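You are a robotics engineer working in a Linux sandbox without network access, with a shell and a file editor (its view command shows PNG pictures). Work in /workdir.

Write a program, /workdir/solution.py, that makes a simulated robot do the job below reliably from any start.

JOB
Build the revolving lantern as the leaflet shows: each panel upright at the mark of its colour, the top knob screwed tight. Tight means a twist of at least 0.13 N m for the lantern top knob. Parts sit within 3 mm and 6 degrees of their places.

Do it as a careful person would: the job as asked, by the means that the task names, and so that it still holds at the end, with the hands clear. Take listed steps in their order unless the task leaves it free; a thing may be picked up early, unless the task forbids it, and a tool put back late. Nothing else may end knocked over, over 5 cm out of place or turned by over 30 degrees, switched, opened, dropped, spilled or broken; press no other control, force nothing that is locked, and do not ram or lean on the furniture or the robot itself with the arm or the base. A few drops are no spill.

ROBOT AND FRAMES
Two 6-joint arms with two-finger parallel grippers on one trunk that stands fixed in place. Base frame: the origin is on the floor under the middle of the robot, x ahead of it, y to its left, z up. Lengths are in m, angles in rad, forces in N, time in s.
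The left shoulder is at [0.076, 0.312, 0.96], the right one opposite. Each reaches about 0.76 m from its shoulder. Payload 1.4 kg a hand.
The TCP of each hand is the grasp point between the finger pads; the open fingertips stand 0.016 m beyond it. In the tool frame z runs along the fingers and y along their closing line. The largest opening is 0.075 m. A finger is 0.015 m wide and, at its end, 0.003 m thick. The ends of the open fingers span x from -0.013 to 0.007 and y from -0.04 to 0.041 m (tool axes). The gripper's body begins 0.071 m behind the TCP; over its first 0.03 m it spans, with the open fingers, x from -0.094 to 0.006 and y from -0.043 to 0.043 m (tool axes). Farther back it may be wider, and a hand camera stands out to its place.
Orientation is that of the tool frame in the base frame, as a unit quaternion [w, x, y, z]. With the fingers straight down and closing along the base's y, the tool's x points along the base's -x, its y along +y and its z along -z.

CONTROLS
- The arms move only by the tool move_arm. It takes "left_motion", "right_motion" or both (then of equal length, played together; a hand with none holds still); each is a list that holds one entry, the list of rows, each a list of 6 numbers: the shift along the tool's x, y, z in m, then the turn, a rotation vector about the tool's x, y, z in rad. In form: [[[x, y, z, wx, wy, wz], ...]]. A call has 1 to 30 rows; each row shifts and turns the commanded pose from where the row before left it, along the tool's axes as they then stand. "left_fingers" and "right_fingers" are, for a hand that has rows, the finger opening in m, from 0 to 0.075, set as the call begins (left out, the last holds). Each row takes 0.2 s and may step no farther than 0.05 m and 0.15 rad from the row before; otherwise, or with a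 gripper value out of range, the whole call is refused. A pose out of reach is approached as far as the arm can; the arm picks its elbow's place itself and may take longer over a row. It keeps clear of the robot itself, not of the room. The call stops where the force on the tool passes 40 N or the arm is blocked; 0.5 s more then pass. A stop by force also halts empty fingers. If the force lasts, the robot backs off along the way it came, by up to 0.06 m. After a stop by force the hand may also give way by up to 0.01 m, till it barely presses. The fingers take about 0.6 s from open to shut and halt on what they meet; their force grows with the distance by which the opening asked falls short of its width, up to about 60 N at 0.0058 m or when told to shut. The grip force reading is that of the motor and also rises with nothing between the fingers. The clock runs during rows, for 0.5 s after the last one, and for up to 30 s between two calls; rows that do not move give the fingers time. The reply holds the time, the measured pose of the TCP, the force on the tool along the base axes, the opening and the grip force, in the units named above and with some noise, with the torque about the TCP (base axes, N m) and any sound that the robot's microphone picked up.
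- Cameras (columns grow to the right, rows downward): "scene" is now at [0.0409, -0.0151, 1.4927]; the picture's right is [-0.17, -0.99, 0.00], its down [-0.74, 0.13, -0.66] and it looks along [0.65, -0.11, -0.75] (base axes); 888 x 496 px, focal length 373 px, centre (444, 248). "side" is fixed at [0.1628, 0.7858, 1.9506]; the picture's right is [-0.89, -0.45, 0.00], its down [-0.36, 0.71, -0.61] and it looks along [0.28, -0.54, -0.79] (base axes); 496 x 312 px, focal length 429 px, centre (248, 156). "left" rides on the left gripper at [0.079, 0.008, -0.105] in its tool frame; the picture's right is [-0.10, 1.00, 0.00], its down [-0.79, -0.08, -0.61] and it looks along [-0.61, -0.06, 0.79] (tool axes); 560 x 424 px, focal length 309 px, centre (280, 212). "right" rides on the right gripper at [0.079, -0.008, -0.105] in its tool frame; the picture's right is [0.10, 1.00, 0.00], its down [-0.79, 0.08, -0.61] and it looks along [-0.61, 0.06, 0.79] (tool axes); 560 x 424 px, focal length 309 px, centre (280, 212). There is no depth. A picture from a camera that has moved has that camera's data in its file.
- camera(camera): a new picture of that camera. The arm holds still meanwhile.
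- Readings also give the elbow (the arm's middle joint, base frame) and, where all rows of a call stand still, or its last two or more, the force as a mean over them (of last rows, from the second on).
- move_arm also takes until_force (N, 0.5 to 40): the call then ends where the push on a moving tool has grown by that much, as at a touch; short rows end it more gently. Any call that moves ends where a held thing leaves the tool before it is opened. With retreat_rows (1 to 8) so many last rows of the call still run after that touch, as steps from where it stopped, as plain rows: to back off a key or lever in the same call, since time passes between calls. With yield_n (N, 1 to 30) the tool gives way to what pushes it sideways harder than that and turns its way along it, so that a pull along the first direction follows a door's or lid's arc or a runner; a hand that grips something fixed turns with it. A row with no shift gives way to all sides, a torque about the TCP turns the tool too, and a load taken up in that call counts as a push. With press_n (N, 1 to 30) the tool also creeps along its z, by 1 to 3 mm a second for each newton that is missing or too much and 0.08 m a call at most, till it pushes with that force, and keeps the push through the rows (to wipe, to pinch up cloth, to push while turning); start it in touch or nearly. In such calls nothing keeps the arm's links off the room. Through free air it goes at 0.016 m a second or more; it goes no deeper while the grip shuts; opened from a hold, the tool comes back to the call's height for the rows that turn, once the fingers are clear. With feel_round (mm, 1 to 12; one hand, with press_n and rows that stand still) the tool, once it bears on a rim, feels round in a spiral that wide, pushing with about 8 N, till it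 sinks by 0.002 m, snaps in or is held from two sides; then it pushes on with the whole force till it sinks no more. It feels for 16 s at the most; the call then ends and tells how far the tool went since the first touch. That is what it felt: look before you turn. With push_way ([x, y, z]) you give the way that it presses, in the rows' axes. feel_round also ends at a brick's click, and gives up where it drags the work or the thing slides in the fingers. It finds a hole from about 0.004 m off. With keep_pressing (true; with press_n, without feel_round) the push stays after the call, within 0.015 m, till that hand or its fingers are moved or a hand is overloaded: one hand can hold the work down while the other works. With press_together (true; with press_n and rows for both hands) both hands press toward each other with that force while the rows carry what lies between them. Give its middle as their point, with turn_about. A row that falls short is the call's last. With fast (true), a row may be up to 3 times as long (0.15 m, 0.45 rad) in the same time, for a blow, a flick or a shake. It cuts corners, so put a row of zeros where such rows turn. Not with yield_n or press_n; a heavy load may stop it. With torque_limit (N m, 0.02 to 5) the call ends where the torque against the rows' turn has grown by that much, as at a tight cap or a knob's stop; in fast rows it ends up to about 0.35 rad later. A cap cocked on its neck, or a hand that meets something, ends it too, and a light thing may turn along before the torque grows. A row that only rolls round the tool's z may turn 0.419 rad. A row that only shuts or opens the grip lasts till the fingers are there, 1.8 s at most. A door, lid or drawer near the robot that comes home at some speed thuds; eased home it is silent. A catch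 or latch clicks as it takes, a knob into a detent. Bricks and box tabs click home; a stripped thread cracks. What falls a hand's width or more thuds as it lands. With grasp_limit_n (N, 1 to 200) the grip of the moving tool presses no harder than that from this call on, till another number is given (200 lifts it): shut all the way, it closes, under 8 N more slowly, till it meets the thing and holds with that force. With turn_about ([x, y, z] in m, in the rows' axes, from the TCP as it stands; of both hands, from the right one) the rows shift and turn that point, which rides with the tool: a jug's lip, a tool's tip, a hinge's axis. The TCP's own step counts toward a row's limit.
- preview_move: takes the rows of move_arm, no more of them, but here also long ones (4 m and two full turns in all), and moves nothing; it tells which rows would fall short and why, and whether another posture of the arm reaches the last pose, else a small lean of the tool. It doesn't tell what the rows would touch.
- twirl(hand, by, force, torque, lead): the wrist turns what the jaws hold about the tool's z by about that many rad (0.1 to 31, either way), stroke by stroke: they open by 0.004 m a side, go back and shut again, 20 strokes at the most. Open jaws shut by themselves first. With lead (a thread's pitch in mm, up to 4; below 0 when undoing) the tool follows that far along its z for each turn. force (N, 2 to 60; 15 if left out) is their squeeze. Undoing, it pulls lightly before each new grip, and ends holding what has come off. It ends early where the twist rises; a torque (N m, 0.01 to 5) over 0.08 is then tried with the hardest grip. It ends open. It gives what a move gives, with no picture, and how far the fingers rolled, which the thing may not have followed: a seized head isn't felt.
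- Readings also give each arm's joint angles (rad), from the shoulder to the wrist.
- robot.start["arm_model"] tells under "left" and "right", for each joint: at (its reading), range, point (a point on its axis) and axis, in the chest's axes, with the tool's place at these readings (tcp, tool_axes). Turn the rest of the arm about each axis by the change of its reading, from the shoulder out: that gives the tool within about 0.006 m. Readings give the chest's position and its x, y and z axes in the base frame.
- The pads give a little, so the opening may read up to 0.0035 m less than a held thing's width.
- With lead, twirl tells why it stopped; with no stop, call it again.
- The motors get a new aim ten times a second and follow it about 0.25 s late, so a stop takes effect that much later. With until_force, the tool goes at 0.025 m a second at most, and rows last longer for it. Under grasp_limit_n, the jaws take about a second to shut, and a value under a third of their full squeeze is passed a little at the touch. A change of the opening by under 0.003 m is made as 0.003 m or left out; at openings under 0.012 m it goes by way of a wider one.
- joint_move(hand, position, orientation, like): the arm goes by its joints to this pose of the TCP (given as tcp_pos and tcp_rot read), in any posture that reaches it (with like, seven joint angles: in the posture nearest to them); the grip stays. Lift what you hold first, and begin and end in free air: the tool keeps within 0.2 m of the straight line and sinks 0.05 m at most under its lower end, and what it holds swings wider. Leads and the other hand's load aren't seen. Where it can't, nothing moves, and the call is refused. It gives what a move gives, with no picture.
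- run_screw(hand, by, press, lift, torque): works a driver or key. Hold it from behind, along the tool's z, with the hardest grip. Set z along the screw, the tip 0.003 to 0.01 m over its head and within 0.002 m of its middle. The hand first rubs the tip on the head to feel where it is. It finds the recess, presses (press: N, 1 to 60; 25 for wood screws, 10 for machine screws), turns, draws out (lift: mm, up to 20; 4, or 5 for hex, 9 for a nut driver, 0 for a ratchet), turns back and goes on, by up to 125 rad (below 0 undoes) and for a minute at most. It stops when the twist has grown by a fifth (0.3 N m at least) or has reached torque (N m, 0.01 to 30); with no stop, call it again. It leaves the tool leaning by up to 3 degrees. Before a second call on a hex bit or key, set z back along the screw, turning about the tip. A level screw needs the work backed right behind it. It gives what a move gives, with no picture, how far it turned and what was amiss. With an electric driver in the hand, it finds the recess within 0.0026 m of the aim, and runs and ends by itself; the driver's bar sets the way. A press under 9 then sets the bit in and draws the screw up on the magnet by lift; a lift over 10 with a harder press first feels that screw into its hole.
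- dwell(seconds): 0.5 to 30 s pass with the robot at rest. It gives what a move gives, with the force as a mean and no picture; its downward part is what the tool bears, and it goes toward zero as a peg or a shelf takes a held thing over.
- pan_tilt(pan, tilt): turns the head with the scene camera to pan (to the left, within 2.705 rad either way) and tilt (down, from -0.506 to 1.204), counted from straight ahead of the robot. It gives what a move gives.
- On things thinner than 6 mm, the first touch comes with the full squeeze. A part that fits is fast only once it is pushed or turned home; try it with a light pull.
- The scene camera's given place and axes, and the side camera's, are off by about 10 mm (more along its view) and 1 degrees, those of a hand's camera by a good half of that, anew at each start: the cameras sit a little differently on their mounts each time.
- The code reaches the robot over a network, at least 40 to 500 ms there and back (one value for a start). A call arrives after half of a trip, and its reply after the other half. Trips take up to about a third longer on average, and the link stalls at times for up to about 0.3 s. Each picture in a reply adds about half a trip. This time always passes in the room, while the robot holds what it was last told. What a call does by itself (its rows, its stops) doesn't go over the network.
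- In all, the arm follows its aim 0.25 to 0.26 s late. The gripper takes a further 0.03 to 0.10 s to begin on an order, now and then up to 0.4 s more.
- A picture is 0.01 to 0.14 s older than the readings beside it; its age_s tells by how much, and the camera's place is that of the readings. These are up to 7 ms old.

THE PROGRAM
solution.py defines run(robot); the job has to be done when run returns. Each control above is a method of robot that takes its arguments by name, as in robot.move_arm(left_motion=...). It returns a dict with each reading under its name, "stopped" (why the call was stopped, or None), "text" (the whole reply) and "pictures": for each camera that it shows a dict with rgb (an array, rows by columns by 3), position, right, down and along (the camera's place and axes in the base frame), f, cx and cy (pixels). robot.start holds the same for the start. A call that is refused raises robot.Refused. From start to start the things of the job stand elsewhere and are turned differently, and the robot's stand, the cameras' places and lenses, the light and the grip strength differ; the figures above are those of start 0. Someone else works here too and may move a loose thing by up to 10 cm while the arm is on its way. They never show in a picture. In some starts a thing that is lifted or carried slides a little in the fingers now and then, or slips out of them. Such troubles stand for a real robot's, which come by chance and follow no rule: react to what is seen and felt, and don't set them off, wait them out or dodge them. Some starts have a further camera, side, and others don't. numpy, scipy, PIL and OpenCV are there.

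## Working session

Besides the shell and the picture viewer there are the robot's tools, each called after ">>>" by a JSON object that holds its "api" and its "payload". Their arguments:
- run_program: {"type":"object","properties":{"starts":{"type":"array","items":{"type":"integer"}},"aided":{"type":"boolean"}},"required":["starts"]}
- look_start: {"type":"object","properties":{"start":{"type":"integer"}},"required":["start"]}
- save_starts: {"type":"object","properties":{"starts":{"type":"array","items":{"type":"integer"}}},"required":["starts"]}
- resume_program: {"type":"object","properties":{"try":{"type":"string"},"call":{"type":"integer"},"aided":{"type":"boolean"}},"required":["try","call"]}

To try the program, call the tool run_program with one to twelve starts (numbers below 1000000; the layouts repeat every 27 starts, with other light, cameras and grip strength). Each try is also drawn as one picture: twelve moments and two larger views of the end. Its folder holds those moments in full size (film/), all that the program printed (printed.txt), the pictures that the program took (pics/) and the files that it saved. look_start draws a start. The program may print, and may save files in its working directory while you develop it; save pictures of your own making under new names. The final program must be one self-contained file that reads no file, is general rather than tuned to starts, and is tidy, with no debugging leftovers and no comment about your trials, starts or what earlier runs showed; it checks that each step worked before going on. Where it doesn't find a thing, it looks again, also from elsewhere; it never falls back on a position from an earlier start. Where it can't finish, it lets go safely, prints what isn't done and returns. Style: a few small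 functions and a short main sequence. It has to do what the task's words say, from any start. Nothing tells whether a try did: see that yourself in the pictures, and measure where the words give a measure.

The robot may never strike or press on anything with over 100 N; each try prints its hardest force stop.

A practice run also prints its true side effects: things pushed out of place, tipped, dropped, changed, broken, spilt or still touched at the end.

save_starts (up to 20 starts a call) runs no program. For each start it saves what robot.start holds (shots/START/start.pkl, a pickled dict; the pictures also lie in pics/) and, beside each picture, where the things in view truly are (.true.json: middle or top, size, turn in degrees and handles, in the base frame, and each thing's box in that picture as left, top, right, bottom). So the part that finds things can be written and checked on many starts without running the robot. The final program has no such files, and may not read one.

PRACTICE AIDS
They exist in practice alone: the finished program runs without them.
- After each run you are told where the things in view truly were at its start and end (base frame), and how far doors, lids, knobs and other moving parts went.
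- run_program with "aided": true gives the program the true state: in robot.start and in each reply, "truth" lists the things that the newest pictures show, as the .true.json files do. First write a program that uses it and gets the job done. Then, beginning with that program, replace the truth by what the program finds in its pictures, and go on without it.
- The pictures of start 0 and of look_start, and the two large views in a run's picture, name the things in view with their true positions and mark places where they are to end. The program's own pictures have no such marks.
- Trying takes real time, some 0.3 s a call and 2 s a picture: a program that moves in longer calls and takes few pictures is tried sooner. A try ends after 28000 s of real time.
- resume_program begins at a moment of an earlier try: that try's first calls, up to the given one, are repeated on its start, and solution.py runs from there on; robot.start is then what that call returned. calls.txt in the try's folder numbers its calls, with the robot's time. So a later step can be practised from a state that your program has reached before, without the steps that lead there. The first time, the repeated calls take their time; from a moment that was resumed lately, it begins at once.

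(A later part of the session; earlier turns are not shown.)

```bash
cd /workdir; ls; wc -l src/*.py; cat src/p8_job.py
```

```text
dev
old
pics
runs
shots
solution.py
src
start0
  113 src/p1_geometry.py
  140 src/p2_shapes.py
   71 src/p3_parts.py
  283 src/p4_vision.py
  225 src/p5_arm.py
  348 src/p6_cell.py
  349 src/p7_handling.py
  201 src/p8_job.py
  122 src/p9_main.py
 1852 total
# ---------------------------------------------------------------- making things ready for a step

# A step of the leaflet: the part, its seats on the base (all alike), how far it is lifted from where it rests,
# how high over its seat it is clear of the lantern, and at which heights it meets a rim on its way down.
Step = namedtuple("Step", "name seats lift clear rims")
SPIN, QUARTERS = rz(degrees(0, 360, 15)), rz(degrees(0, 360, 90))
KNOB_LOOSE, KNOB_HOME = 0.174, 0.168
BEST_SPOT, BEST_HEADING = np.array([0.36, -0.02]), -5 * DEG


def free_poses(cell, thing, poses, margin):
    """Those of the poses at which the thing is on the table and clear of all else."""
    carried = [body for arm in cell.arms for body in arm.hand.family()]
    others = cKDTree(skin([body for body in cell.apart_from(thing) if body not in carried]))
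    points = apply(inverse(thing.pose), skin(thing.family()))
    points = points[np.unique(np.round(points / 0.008), axis=0, return_index=True)[1]]
    inset = np.clip(np.ptp(points[:, :2], axis=0).max() / 2, 0.035, 0.075)
    return (T for T in poses if apply(T, thing.shape.middle)[0] > cell.table_edge + inset
            and np.isinf(others.query(apply(T, points), distance_upper_bound=margin)[0]).all())


def way_between(A, B, lift):
    """Poses on the straight way from A to B, so much higher."""
    d = gap(A, B)
    return shifted(A @ nudge(np.linspace(0, 1, int(norm(d[:3]) / 0.01 + norm(d[3:]) / 0.15) + 2)[:, None] * d), lift * UP)


def carry_lantern(cell, plan):
    """Take the lantern by its rod, move it straight to the goal and see where it has got to."""
    arm, at = plan.arm, plan.goal @ plan.grasp
    try:
        pick(cell, plan)
        arm.line(shifted(at, plan.lift * UP), 0.01)
    finally:
        if arm.held:
            arm.rise(at[2, 3] - 0.002 - arm.pose[2, 3])
            let_go(arm, 0.02)
        plan.part.pose = resting(plan.part.shape, upright(plan.part.pose)[:3, :3], plan.part.middle)
    find_again(cell, plan.part)


def awkwardness(cell, T):
    """How ill a pose of the lantern suits the arms."""
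    reach = np.min([norm(T[..., :2, 3] - arm.root[:2]) for arm in cell.arms], axis=0)
    askew = np.abs(wrap(heading(T[..., :3, 0]) - BEST_HEADING, np.pi / 2))
    return 0.5 * norm(T[..., :2, 3] - BEST_SPOT) + 0.25 * askew + 3 * np.maximum(reach - 0.385, 0)


def place_lantern(cell, gain=0.05):
    """Move the lantern by its rod to where the hands get at it from all sides, if that is better by so much."""
    base = cell.things["base"]
    now = heading(base.pose[:3, 0])
    spots = np.mgrid[0.3:0.5:0.01, -0.16:0.2:0.015, TABLE:1].reshape(3, -1).T
    poses = frame(rz(now - wrap(now - BEST_HEADING, np.pi / 2) + np.array([0, -8, 8]) * DEG)[:, None], spots).reshape(-1, 4, 4)
    cost = awkwardness(cell, poses)
    order = [i for i in np.argsort(cost) if cost[i] < awkwardness(cell, base.pose) - gain]
    for pose, lift in itertools.product(itertools.islice(free_poses(cell, base, poses[order], 0.012), 40), (0.01, 0.045)):
        way = way_between(base.pose, pose, lift)[1:]
        plan = len(list(free_poses(cell, base, way, 0.006))) == len(way) and plan_move(cell, base, pose[None], lift, lift)
        if plan:
            print("shift", show(gap(base.pose, pose)), lift)  # dev
            carry_lantern(cell, plan)
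            return True
    return False


def straighten_posts(cell):
    """Pinch the top of each leaning post toward where it should be, which lets it fall upright again."""
    base = cell.things["base"]
    for post in leaning(base):
        R = max(QUARTERS, key=lambda R: R[:, 1] @ post.local[:3, 2])
        across = R[:, 0] * (R[:, 0] @ post.local[:3, 2]) * 0.144
        tip = Body("tip", post.shape, frame(R, post.local[:3, 3] + across), base)
        base.children.remove(tip)
        plan = plan_move(cell, tip, tip.pose[None], 0, 0)
        if not plan:
            raise Trouble("a leaning post is out of reach")
        reach_for(cell, plan)
        plan.arm.set_fingers(0.016, plan.grip.force)
        let_go(plan.arm, 0.02)
        post.local = frame(p=post.local[:3, 3])


def rests(cell, part, arm):
    """Free spots for the part on the table, near the arm and out of the lantern's way."""
    spots = np.mgrid[0.3:0.54:0.03, -0.5:0.51:0.04].reshape(2, -1).T
    spots = spots[np.minimum(norm(spots - cell.things["base"].middle[:2]), norm(spots - BEST_SPOT)) > 0.18]
    spots = spots[np.abs(norm(spots - arm.root[:2]) - 0.36) < 0.1]
    room = cKDTree(skin(cell.apart_from(part))[:, :2]).query(spots)[0]
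    spots = spots[np.argsort(0.1 * norm(spots - BEST_SPOT) - np.minimum(room, 0.12))]
    free = free_poses(cell, part, [resting(part.shape, np.eye(3), spot) for spot in spots], 0.025)
    return [T[:2, 3] for T in itertools.islice(free, 14)]


def regrasp(cell, part):
    """Put a part down where it is easier to take: standing if it can be stood up, else with its top toward an arm."""
    grips = [None, *SPARE_GRIPS.get(part.name, [])]
    ways = [(rz(degrees(-a, a + 1, 15)) @ ry(-np.pi / 2), grip) for a in (15, 45, 165) for grip in grips]
    if kind(part) != "post":
        ways[:0] = [(SPIN[::2] @ ry(a), grip) for grip in grips[:1 if part.name == "knob" else None] for a in (0, -20 * DEG)]
    spot = cell.things["base"].middle[:2] if norm(cell.things["base"].middle[:2] - BEST_SPOT) < 0.12 else BEST_SPOT
    areas = [(arm, rests(cell, part, arm)) for arm in sorted(cell.arms, key=lambda arm: norm(arm.root[:2] - spot))]
    for (turns, grip), (arm, spots) in itertools.product(ways, areas):
        goals = [resting(part.shape, rz(heading(spot - arm.root[:2])) @ R, spot) for spot in spots for R in turns]
        goals = np.array([T for T in goals if norm(gap(part.pose, T) * [10, 10, 10, 1, 1, 0]) > 0.5])
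        plan = plan_move(cell, part, goals, 0.02, 0.025, grip=grip)
        if plan:
            print("regrasp", part.name, plan.arm.name, round(slant(part.pose @ plan.grasp) / DEG), round(slant(plan.goal @ plan.grasp) / DEG), "lean", round(lean(plan.goal) / DEG), plan.goal[:2, 3].round(2), bool(grip))  # dev
            if not plan.arm.held:
                pick(cell, plan)
            set_down(cell, plan)
            return True
    return False


def stand_knob(cell):
    """Stand the knob up while the lantern is low and not yet in the way, since it has to be taken from straight above."""
    knob = cell.things["knob"]
    return lean(knob.pose) > 30 * DEG and regrasp(cell, knob)


def shows_in(cell, part, holder, local, spread):
    """Whether a close look shows the part about at this place in a holder; if so, it is noted to be there."""
    part.attach(holder)
    for view in itertools.islice(close_views(cell, part, 0.6), 2):
        part.local = local
        cell.refit(view, holder)
        match = fit([view], [Play([part], part.pose, spread)], cell.world(), NEAR)
        print(" shows in", part.name, holder.name, round(match.share(part), 2), round(match.count(part)), show(gap(local, part.local)))  # dev
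        debug(cell, view, f"shows in {part.name}")  # dev
        if match.share(part) > 0.55 and match.count(part) > 12:
            return True
    return False


def recover(cell, step):
    """Find a lost part: in the lantern, in the block that it came from, or somewhere on the table."""
    part, base = cell.things[step.name], cell.things["base"]
    last, (holder, home) = part.pose, cell.homes[part]
    seat = min(step.seats, key=lambda T: norm(gap(base.pose @ T, last)[3:]))
    if norm((base.pose @ seat - last)[:2, 3]) < 0.03 and shows_in(cell, part, base, seat, (1, 1, 8, 2, 2, 2)):
        return
    if holder and shows_in(cell, part, holder, home, (1, 1, 4, 2, 2, 2)):
        return
    part.attach(None)
    part.pose = resting(part.shape, last[:3, :3], apply(last, part.shape.middle))
    find_again(cell, part)


def make_ready(cell):
    """Look the table over, and put things where the next steps need them."""
    for step in leaflet():
        if cell.things[step.name] in cell.lost:
            recover(cell, step)
            cell.lost.remove(cell.things[step.name])
    look_over(cell)
    straighten_posts(cell)
    for _ in range(6):
        if any(arm.held for arm in cell.arms) or not (stand_knob(cell) or place_lantern(cell)):
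            return


# ---------------------------------------------------------------- the job

def leaflet():
    """The steps in their order."""
    yield Step("light", frame(SPIN, (0, -0.026, 0.018)), 0.02, 0.005, [0.004])
    yield Step("drum", frame(SPIN, (0, 0, 0.062)), 0.02, 0.118, [0.064])
    for k, R in enumerate(QUARTERS):
        yield Step(f"post {k + 1}", frame(QUARTERS, R @ (0.056, 0.056, 0.010)), 0.02, 0.012, [0.011])
    for colour in ("green", "yellow", "blue", "red"):
        seats = frame(QUARTERS[MARKS[colour]]) @ frame(QUARTERS[1::2], (0.056, 0, 0.0235))
        yield Step(colour, seats, 0.026, 0.135, [0.1345, 0.1195])
    yield Step("roof", frame(QUARTERS, (0, 0, 0.144)), 0.02, 0.036, [0.035, 0.014])
    yield Step("knob", frame(SPIN, (0, 0, KNOB_LOOSE)), 0.02, 0.008, [0.0055])


def sits(cell, step):
    """Whether the step's part is known to sit on its seat."""
    part = cell.things[step.name]
    miss = gap(min(step.seats, key=lambda T: norm(gap(T, part.local)[3:])), part.local)
    return part.parent is cell.things["base"] and max(norm(miss[:2]), miss[2]) < 3 * MM and norm(miss[3:5]) < 4 * DEG


def try_step(cell, step):
    part, base = cell.things[step.name], cell.things["base"]
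    make_ready(cell)
    if sits(cell, step):
        return True
    lift = step.clear + 0.01 if part.parent is base else step.lift
    plan = plan_move(cell, part, base.pose @ step.seats, lift, step.clear + 0.02)
    if not plan:
        if kind(part) == "panel" or not regrasp(cell, part):
            raise Trouble(f"the {part.name} is out of reach")
        return False
    if not plan.arm.held:
        pick(cell, plan)
    fitting = Fitting(cell, plan)
    fitting.lead_in(step.rims)
    fitting.release()
    return True
```

```bash
cd /workdir; cat src/p9_main.py; cat src/p7_handling.py
```

```text
# ---------------------------------------------------------------- screwing the knob tight

# The twist that has to be read (N m): the 0.13 that is asked, the wrist's own friction, and a margin.
TIGHT = 0.3


def arc_round(cell, arm):
    """The longest run of upright poses of the tool round the knob that is in reach, clockwise."""
    poses = frame(rz(degrees(0, 360, 7.5)) @ ry(np.pi), apply(cell.things["base"].pose, 0.189 * UP))
    poses = poses[arm.leeway(poses) > 0.07]
    if len(poses) < 3:
        raise Trouble("the knob is out of reach from above")
    poses = poses[np.argsort(joints(arm.root, poses)[:, 5])]
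    return max(np.split(poses, np.flatnonzero(norm(gap(poses[:-1], poses[1:])) > 9 * DEG) + 1), key=len)[:31]


def knob_gap(cell, arm):
    """See from the hand where the lantern stands, and tell how far the knob still has to go down."""
    base, knob, view = cell.things["base"], cell.things["knob"], cell.view(arm)
    if not cell.refit(view, base, (6, 6, 1.5, 0.5, 0.5, 15)):
        raise Trouble("the lantern is not where it was")
    fit([view], [Play([knob], knob.pose, (0.2, 0.2, 4, 0.2, 0.2, 0.01))], cell.world(), (8, 4, 2, 2))
    print("  knob", round(cell.share, 2), round(knob.local[2, 3] * 1e3, 1), base.pose[:2, 3], round(heading(base.pose[:3, 0]) / DEG, 1))  # dev
    debug(cell, view, "knob gap")  # dev
    knob.local = frame(p=np.clip(knob.local[2, 3], KNOB_HOME, KNOB_LOOSE) * UP)
    return knob.local[2, 3] - KNOB_HOME


def grip_knob(cell, arm, force):
    """Turn the open hand back, and shut it on the knob. Tell the arc ahead."""
    arc = arc_round(cell, arm)
    arm.follow(arc[norm(gap(arm.pose, arc)).argmin()::-1], 0.035)
    knob_gap(cell, arm)
    arc = arc_round(cell, arm)
    arm.settle(arc[0], 1.5 * MM, tries=2)
    arm.set_fingers(0, force)
    if not 0.019 < arm.width < 0.029:
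        raise Lost(cell.things["knob"], "is not on the rod")
    return arc


def stroke(cell, arm):
    """Turn the knob as far as the wrist goes, pressing lightly. True if the twist grew before that."""
    arc = grip_knob(cell, arm, 30)
    try:
        arm.follow(shifted(arc[1:], -0.008 * UP), 0.035, torque_limit=0.15)
    except Stopped:
        return True
    finally:
        print("  stroke", len(arc), arm.twist, show(gap(cell.things["base"].pose, arm.pose))[:3])  # dev
        arm.set_fingers(0.047)
    return False


def last_twist(cell, arm):
    """Press the lantern down by its knob and twist on in small steps till it is tight. Tell the most that was read."""
    start, most = grip_knob(cell, arm, 200)[0], 0
    for angle in np.arange(0.015, 0.2, 0.015):
        arm.line(shifted(start @ frame(rz(angle)), -0.014 * UP), 0.004, rest=2)
        most = max(most, arm.twist)
        print("  twist", round(angle, 3), arm.twist, round(gap(arm.reading, arm.aim)[5], 3))  # dev
        if most > TIGHT + 0.05:
            break
    arm.line(start @ frame(rz(angle)), 0.007, fingers=0.047, rest=2)
    return most


def tighten(cell, step):
    """Screw the knob down, stroke by stroke, till it is seen to be home and felt to be tight."""
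    if not try_step(cell, step):
        return False
    arm, knob = cell.nearest_arm(cell.things["base"]), cell.things["knob"]
    reach_for(cell, Plan(arm, knob, GRIPS["knob"], inverse(knob.pose) @ arc_round(cell, arm)[0], None, 0, 0))
    try:
        for _ in range(16):
            stiff = stroke(cell, arm)
            if knob_gap(cell, arm) < (1.5 if stiff else 0.3) * MM and last_twist(cell, arm) > TIGHT:
                return True
        raise Trouble("the knob does not get tight")
    finally:
        arm.set_fingers(0.047)
        arm.line(arm.pose @ BACK)


# ---------------------------------------------------------------- the main sequence

def persist(cell, action, *details, tries=8):
    """Repeat an action till it tells that it is done, as long as there are tries left."""
    for _ in range(tries):
        try:
            if action(cell, *details) is not False:
                return True
        except (Trouble, cell.robot.Refused) as trouble:
            print(f"Trying again: {trouble}.")
            if isinstance(trouble, Lost):
                cell.lost.append(trouble.part)
    return False


def stand_clear(cell):
    """Put what a hand still holds back in its block or on a free spot, and park the arms."""
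    for arm in [arm for arm in cell.arms if arm.held]:
        part, (holder, home) = arm.held, cell.homes[arm.held]
        turns = SPIN @ upright(part.pose)[:3, :3]
        goals = holder.pose @ home @ frame(QUARTERS[::2]) if holder else np.array(
            [resting(part.shape, R, spot) for spot in rests(cell, part, arm) for R in turns])
        plan = plan_move(cell, part, goals, 0, 0.03)
        if not plan:
            raise Trouble(f"there is no place to put the {part.name}")
        set_down(cell, plan)
    cell.make_room()


def run(robot):
    cell, steps = Cell(robot), list(leaflet())
    tasks = {"finding the kit": (survey,), **{f"fitting {step.name}": (try_step, step) for step in steps},
             "tightening the knob": (tighten, steps[-1])}
    persist(cell, raise_arms)
    undone = list(itertools.dropwhile(lambda name: persist(cell, *tasks[name]), tasks))
    if not persist(cell, stand_clear, tries=4):
        undone.append("getting the hands clear")
    print(f"Not done: {', '.join(undone)}." if undone else "The lantern is built and its knob is tight.")
# ---------------------------------------------------------------- taking and putting

# How a part is held: at which points (the best first), how wide it is there, how far beyond the TCP the point lies
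# (all in mm), along which lines the fingers may close, with what force, how far off level and how slanted (degrees).
Grip = namedtuple("Grip", "points width depth lines force tilts slants", defaults=[(0,), range(-50, 76, 5)])
ROUND = rz(degrees(0, 360, 15))[:, :, 1]
GRIPS = {
    "base": Grip([(0, 0, 168), (0, 0, 179)], 5.8, 6, ROUND, 200),
    "light": Grip([(0, 0, 14)], 30, 11, ROUND, 25),
    "drum": Grip([(0, 0, 63.5)], 15.8, 9, ROUND, 30),
    "post": Grip([(0, 0, z) for z in (117, 105, 127)], 18, 2, ROUND[::6], 200),
    "panel": Grip([(x, 0, 111) for x in (0, -15, 15, -30, 30)], 4.1, 3, ROUND[::12], 200, (0, -4, 4, -7.5, 7.5)),
    "roof": Grip([(0, 0, 20)], 23.8, 9, ROUND, 200),
    "knob": Grip([(0, 0, 10)], 25.2, 10, ROUND, 200),
    "tip": Grip([(0, 0, 144)], 30, 11, ROUND[::12], 10),
}
# Grips that only serve to bring a part nearer: the knob askew or at a stretch, the roof by the bars between its windows.
SPARE_GRIPS = {
    "knob": [Grip([(0, 0, 13)], 29, 10, rx(np.add.outer(degrees(0, 360, 90), degrees(-15, 16, 15)).ravel())[:, :, 1], 200),
             Grip([(3, 0, 12)], 29, 13, rx(degrees(0, 360, 10))[:, :, 1], 200, (0, -8, 8, -16, 16), range(45, 60))],
    "roof": [Grip([R @ (x, 0, 9) for x in (-27, 27)], 24, 13, rz(degrees(-20, 21, 10))[:, :, 1] @ R.T, 200)
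             for R in rz(degrees(0, 360, 90))],
}
BACK = frame(p=(0, 0, -0.05))
Plan = namedtuple("Plan", "arm part grip grasp goal lift drop")


def grasps(part, grip):
    """Poses of the tool, in the part's frame, with the fingers at various slants, and their ranks."""
    T, tilts = part.pose, np.array(grip.tilts)
    lines = grip.lines @ T[:3, :3].T
    R = rz(heading(lines[np.abs(lines[:, 2]) < 0.2]) - np.pi / 2) @ rx(tilts * DEG)[:, None]
    R = R[:, :, None] @ ry(np.pi - np.array(grip.slants) * DEG)
    points = apply(T, np.array(grip.points) * MM)
    poses = inverse(T) @ frame(R, points[:, None, None, None] - R[..., 2] * grip.depth * MM)
    point, tilt = np.indices(poses.shape[:4])[:2].reshape(2, -1)
    return poses.reshape(-1, 4, 4), point + np.abs(tilts[tilt])


def between_pads(part, T):
    """A part's poses in the hand once the fingers have shut: a panel lies flat to the pads, midway between them."""
    if kind(part) != "panel":
        return T
    T = frame(turn(np.cross(T[..., :3, 1] * np.sign(T[..., 1, 1:2]), [0, 1, 0]))) @ T
    return shifted(T, -T[..., :3, 3] * [0, 1, 0])


def stations(T, rise):
    """The tool's poses at a place, on the way back along the fingers and on the way straight up."""
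    return np.stack([T, T @ frame(p=BACK[:3, 3] / 2), T @ BACK, shifted(T, rise / 2 * UP), shifted(T, rise * UP)], -3)


def slant(T):
    """How far the fingers are from pointing straight down."""
    return np.pi - lean(T)


def options(cell, part, grip, goals, lift, drop):
    """The ways of moving a part that are in reach, the easiest first: cost, arm, grasp, goal, the tool's pose there."""
    holders, found = [arm for arm in cell.arms if arm.held is part], []
    held, rank = (inverse(part.local)[None], np.zeros(1)) if holders else grasps(part, grip)
    least = -0.1 if holders else 0.01
    for tried in cell.failed_grasps:
        miss = gap(tried, part.pose @ held)
        rank = rank + 15 * np.exp(-(norm(miss[:, :3]) / 0.05) ** 2 - (norm(miss[:, 3:]) / 0.25) ** 2)
    for arm in holders or [arm for arm in cell.arms if not arm.held]:
        leeway = np.ones(1) if holders else arm.leeway(stations(part.pose @ held, lift)).min(-1)
        near = np.flatnonzero(leeway > least)
        if len(near) and len(goals):
            put = goals[:, None] @ inverse(between_pads(part, inverse(held[near])))
            leeway = np.minimum(leeway[near], arm.leeway(stations(put, drop)).min(-1))
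            cost = 0.15 / (np.clip(leeway, 0, 0.5) + 0.1) + 0.3 * slant(put) + 0.06 * rank[near]
            found += [(cost[i, j], arm, held[near[j]], goals[i], put[i, j]) for i, j in np.argwhere(leeway > least)]
    return sorted(found, key=lambda option: option[0])


def plan_move(cell, part, goals, lift, drop, grip=None):
    """A way to take the part and put it at one of the goals that is in reach and clear of things, or None."""
    grip = grip or GRIPS[kind(part)]
    width, known = grip.width * MM, {}
    carried = [body for arm in cell.arms for body in arm.hand.family()]
    others = cKDTree(skin([body for body in cell.apart_from(part) if body not in carried]))
    own = cKDTree(skin(part.family()))

    def room(arm, T, rise, opening, obstacles, slack):
        key = arm, opening, obstacles, (T.round(3) + 0.0).tobytes()
        if key not in known:
            arm.spread_fingers(opening)
            q = joints(arm.root, stations(T, rise))
            known[key] = arm.clearance(q[:1], obstacles, 0.01, slack, False)[0]
            if known[key] >= 0.006:
                known[key] = arm.clearance(q[:5 if rise else 3], obstacles, 0.01, slack, False).min()
            arm.spread_fingers(arm.width)
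        return known[key]

    def can_take(arm, T, margin):
        return (room(arm, T, 0, width + 0.022, others, 0.004) >= margin
                and room(arm, T, 0, width + 0.022, own, 0.008) >= margin)

    reachable = options(cell, part, grip, goals, lift, drop)
    for margin in (0.01, 0.006, 0.002)[:2 + (part in carried)]:
        for _, arm, grasp, goal, put in reachable:
            if ((arm.held or can_take(arm, part.pose @ grasp, margin))
                    and room(arm, put, drop, width + 0.008, others, 0.005) >= margin):
                return Plan(arm, part, grip, grasp, goal, lift, drop)
    return None


def reach_for(cell, plan):
    """Look at the part from close by and, if it is where the plan has it, put the open fingers round it."""
    arm, part = plan.arm, plan.part
    cell.make_room(arm)
    planned, thing = part.pose @ plan.grasp, part.parent or part
    cell.failed_grasps.append(planned)
    cell.travel(arm, planned @ BACK, fingers=plan.grip.width * MM + 0.022, rest=1)
    view = cell.view(arm)
    seen = cell.refit(view, thing)
    change = gap(planned, part.pose @ plan.grasp)
    print(" reach", part.name, arm.name, "tilt", round(slant(planned) / DEG), "change", show(change), round(cell.share, 2))  # dev
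    debug(cell, view, f"reach {part.name}")  # dev
    if not seen or norm(change[:3]) > 0.018 or norm(change[3:]) > 12 * DEG:
        find_again(cell, thing)
        raise Trouble(f"the {part.name} is not where it was")
    arm.line(part.pose @ plan.grasp @ frame(p=(0, 0, -0.025)))
    arm.settle(part.pose @ plan.grasp, 1.5 * MM, planned[:3, 2])


def pick(cell, plan):
    """Take the part and lift it."""
    arm, part, grip = plan.arm, plan.part, plan.grip
    reach_for(cell, plan)
    arm.set_fingers(0, grip.force)
    print("  grip", arm.width)  # dev
    if not max(0.4 * grip.width, grip.width - 8) < arm.width / MM < 1.2 * grip.width + 1.5:
        let_go(arm, 0.022)
        raise Lost(part, "was not between the fingers")
    arm.take(part)
    part.local = between_pads(part, shifted(inverse(plan.grasp), (part.local @ plan.grasp)[:3, 3] * [1, 0, 1]))
    arm.rise(plan.lift + 0.002)
    cell.failed_grasps.clear()


def let_go(arm, extra=0.008, parent=None):
    """Open the fingers and draw the hand back along them."""
    arm.give(parent)
    arm.set_fingers(arm.width + extra + 0.002)
    arm.line(arm.pose @ BACK)


def set_down(cell, plan):
    """Carry the held part to its goal on the table, and see how it has come to rest."""
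    arm, at = plan.arm, plan.goal @ inverse(plan.part.local)
    cell.travel(arm, shifted(at, plan.drop * UP))
    arm.settle(shifted(at, 0.005 * UP), 2 * MM)
    arm.line(shifted(at, -0.003 * UP), 0.004)
    let_go(arm, 0.012)
    find_again(cell, plan.part)


# ---------------------------------------------------------------- fitting a part to the lantern

LEANS = turn(np.array([(a, b, 0) for a in (0, -1, 1) for b in (0, -1, 1)]) * 3.5 * DEG)


def put_at(things, poses):
    for thing, pose in zip(things, poses):
        thing.pose = pose


def posts_of(base):
    return [part for part in base.children if kind(part) == "post"]


def leaning(base):
    return [post for post in posts_of(base) if lean(post.local) > 2.2 * DEG]


def see_posts(cell, views):
    """Fit the lantern's posts to the views: each stands upright, or leans as far as its hole lets it."""
    for post in posts_of(cell.things["base"]):
        before, tries = post.local, []
        for n, R in enumerate(LEANS):
            post.local = frame(R, before[:3, 3])
            spread = 1.5 if n else 0.4
            match = fit(views, [Play([post], post.pose, (0.01, 0.01, 0.01, spread, spread, 1))], cell.world(), (8, 4, 2))
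            tries.append((match.share(post) - (0.09 if n else 0), post.local))
            if n == 0 and (match.share(post) > 0.85 or match.count(post) < 40):
                break
        post.local = frame(max(tries, key=lambda item: item[0])[1][:3, :3], before[:3, 3])
        if post not in leaning(post.parent):
            post.local = frame(p=before[:3, 3])


class Fitting:
    """One hand leads a part down onto its seat in the lantern while the other hand's camera watches."""

    def __init__(self, cell, plan):
        self.cell, self.arm, self.part, self.base = cell, plan.arm, plan.part, cell.things["base"]
        self.watcher = cell.other_arm(plan.arm)
        self.seat, self.top, self.watching = inverse(self.base.pose) @ plan.goal, plan.drop, None

    def tool(self, height, aside=(0, 0)):
        """The tool's pose that holds the part so high over its seat."""
        return self.base.pose @ self.seat @ frame(p=(*aside, height)) @ inverse(self.part.local)

    def miss(self):
        return gap(self.base.pose @ self.seat, self.part.pose)

    def watch(self, height):
        """Bring the watcher to where it sees the part's foot at this height, across the other camera's line of sight."""
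        cell, watcher, at = self.cell, self.watcher, self.tool(height)
        foot, corners = at @ self.part.local, self.part.shape.corners
        swept = [self.arm.skin_at(T) for T in stations(self.tool(0), self.top)]
        poses = cell.vantages(watcher, foot[:3, 3], 0.22, 0.4, 0.035, *swept)
        if not len(poses):
            raise Trouble("there is no place to watch from")
        eyes = (poses @ watcher.mount)[:, :3, 3] - foot[:3, 3]
        hand = [Body("hand", body.shape, at @ body.local) for body in self.arm.fingers + self.arm.knuckles]
        apart = heading(eyes) - heading((at @ self.arm.mount)[:3, 3] - foot[:3, 3])
        cost = (3 if kind(self.part) == "panel" else 1.2) * np.cos(apart) ** 2 + 0.8 * unit(eyes)[:, 2] ** 2
        cost += 4 * norm(eyes) + 0.15 * norm(joints(watcher.root, poses) - watcher.q)
        cost -= 2 * unhidden(eyes + foot[:3, 3], apply(foot, corners[corners[:, 2] < 3 * MM]), cell.apart_from(self.part) + hand)
        cell.travel(watcher, poses[cost.argmin()], 0.025, fingers=0.075, rest=1)
        view, before = cell.view(watcher), self.base.middle
        debug(cell, view, "watch")  # dev
        if not cell.refit(view, self.base) or norm(self.base.middle - before) > 0.025:
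            find_again(cell, self.base)
            raise Trouble("the lantern is not where it was")
        self.watching = view.pose

    def fit_views(self, views):
        """Fit the lantern and the part to both views, from several guesses, and keep what fits best."""
        things, tries = [self.base, self.part, views[1]], []
        pivot, spread = (self.arm.pose, (3, 1, 3, 2, 3, 2)) if self.arm.held else (self.part.pose, (2, 2, 4, 2, 2, 2))
        if self.arm.held and kind(self.part) == "panel":
            self.part.local, spread = between_pads(self.part, self.part.local), (3, 0.15, 3, 0.15, 3, 0.15)
        first = [thing.pose for thing in things]
        for reaches, swing in (NEAR, 0), (NEAR[2:], 0), (WIDE, 0), (NEAR, 6), (NEAR, -6):
            put_at(things, first)
            self.part.pose = pivot @ frame(ry(swing * DEG)) @ inverse(pivot) @ self.part.pose
            plays = [Play([self.base, views[1]], frame(p=self.base.middle), (6, 6, 3, 0.5, 0.5, 1)),
                     on_table(self.base, (2, 2, 0.5, 0.2, 0.2, 1.5)), Play([self.part], pivot, spread)]
            match = fit(views, plays, self.cell.world(), reaches)
            score = match.share(self.part) + match.share(*self.base.family()) - 0.03 * (len(tries) > 1)
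            tries.append((score, match, [thing.pose for thing in things]))
            score, match, poses = max(tries, key=lambda item: item[0])
            if len(tries) > 1 and match.share(self.part) > 0.82 and match.share(*self.base.family()) > 0.65:
                break
        put_at(things, poses)
        return match

    def sight(self):
        """See with both cameras where the lantern stands and how the part lies; tell how much of the part is seen."""
        views = [self.cell.view(self.arm), self.cell.view(self.watcher)]
        views[1].pose = self.watching
        before = self.part.local, self.base.pose  # dev
        match = self.fit_views(views)
        self.watching = views[1].pose
        see_posts(self.cell, views)
        print("  sight", round(match.share(*self.base.family()), 2), round(match.share(self.part), 2), "slid", show(gap(inverse(before[0]), inverse(self.part.local))), "base", show(gap(before[1], self.base.pose))[:3], "miss", show(self.miss()), [float(round(lean(b.local) / DEG, 1)) for b in leaning(self.base)])  # dev
        debug(self.cell, views, f"sight {self.part.name}")  # dev
        if match.share(*self.base.family()) < 0.4:
            raise Trouble("the lantern is not where it was")
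        if self.arm.held and leaning(self.base):
            raise Trouble("a post leans")
        return match.share(self.part)

    def align(self, height):
        for _ in range(4):
            self.arm.settle(self.tool(height), 1.5 * MM, tries=2)
            if self.sight() < 0.3:
                raise Trouble(f"the {self.part.name} is not to be seen in the fingers")
            if norm(self.miss()[:2]) < 2 * MM and norm(self.miss()[3:]) < 1.2 * DEG:
                return

    def poke(self, height, aside):
        """Feel down past the rim at this height, and stop as soon as the part is pushed aside. True if it got past."""
        self.arm.settle(self.tool(height + 4 * MM, aside), 0.8 * MM, tries=5)
        start, through = self.miss(), max(height - 4.5 * MM, 2.6 * MM)
        for depth in (1, 3.5, 6, 8.5):
            self.arm.line(self.tool(height - depth * MM, aside), 0.003)
            miss = self.miss()
            if miss[2] < through or norm(miss[:2] - start[:2]) > 2.5 * MM:
                break
        print("  poke", round(height * 1e3), show(start)[:3], depth, show(miss))  # dev
        return miss[2] < through

    def enter(self, height):
        """Get the part past the rim at this height; where it lands on the rim, lift it and try a little aside."""
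        for n in range(8):
            if n % 2 == 0:
                self.align(height + 7 * MM)
            if self.poke(height, 0.35 * MM * np.sqrt(n) * rz(2.4 * n)[:2, 0]):
                return
        raise Trouble(f"the {self.part.name} does not go in")

    def wiggle(self, height):
        """Press toward this height while circling, which frees a part that has wedged."""
        self.arm.follow([self.tool(height, 2 * MM * R[:2, 0]) for R in rz(degrees(0, 361, 60))] + [self.tool(height)], 0.005)

    def lower(self, height):
        """Lead the part down in short steps, as long as it follows."""
        step = 0.008
        while self.miss()[2] > height + 3 * MM:
            top = self.miss()[2]
            aim = max(top - step, height - 3 * MM)
            self.arm.line(self.tool(aim), 0.005)
            step = min(1.5 * step, 0.013)
            if self.miss()[2] > max((top + aim) / 2, height + 3 * MM):
                self.wiggle(self.miss()[2] - 0.008)
                print("  wiggled", round(aim * 1e3), show(self.miss()))  # dev
                step = 0.008
                if self.miss()[2] > top - 2.5 * MM:
                    return

    def lead_in(self, rims):
        """Bring the held part over the lantern and down past its rims onto its seat; failing that, back up."""
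        self.watch(rims[0])
        self.cell.travel(self.arm, self.tool(self.top), 0.012)
        try:
            self.sight()
            if self.top > rims[0] + 0.03:
                self.align(self.top - 0.012)
            for rim in rims:
                self.enter(rim)
            if rims[-1] > 0.05:
                self.lower(rims[-1] - 0.025)
                self.sight()
            self.lower(0)
            if self.miss()[2] > 4 * MM:
                self.sight()
                self.lower(0)
            print("  down", show(self.miss()))  # dev
            if self.miss()[2] > 6 * MM:
                raise Trouble(f"the {self.part.name} sticks")
        except Trouble:
            self.arm.rise(max(self.top - self.miss()[2], 0))
            raise

    def release(self):
        """Let go of the part, and check that it sits on its seat."""
        self.arm.line(self.tool(self.miss()[2] - 0.005), 0.005)
        let_go(self.arm, parent=self.base)
        self.part.local = self.seat @ frame(p=max(self.miss()[2], 0) * UP)
        seen, miss = self.sight(), self.miss()
        if seen < 0.35 or norm(miss[:2]) > 3 * MM or miss[2] > 3.5 * MM or norm(miss[3:5]) > 5 * DEG:
            raise Lost(self.part, "does not sit right")
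        if kind(self.part) != "post" or self.part not in leaning(self.base):
            self.part.local = self.seat
```

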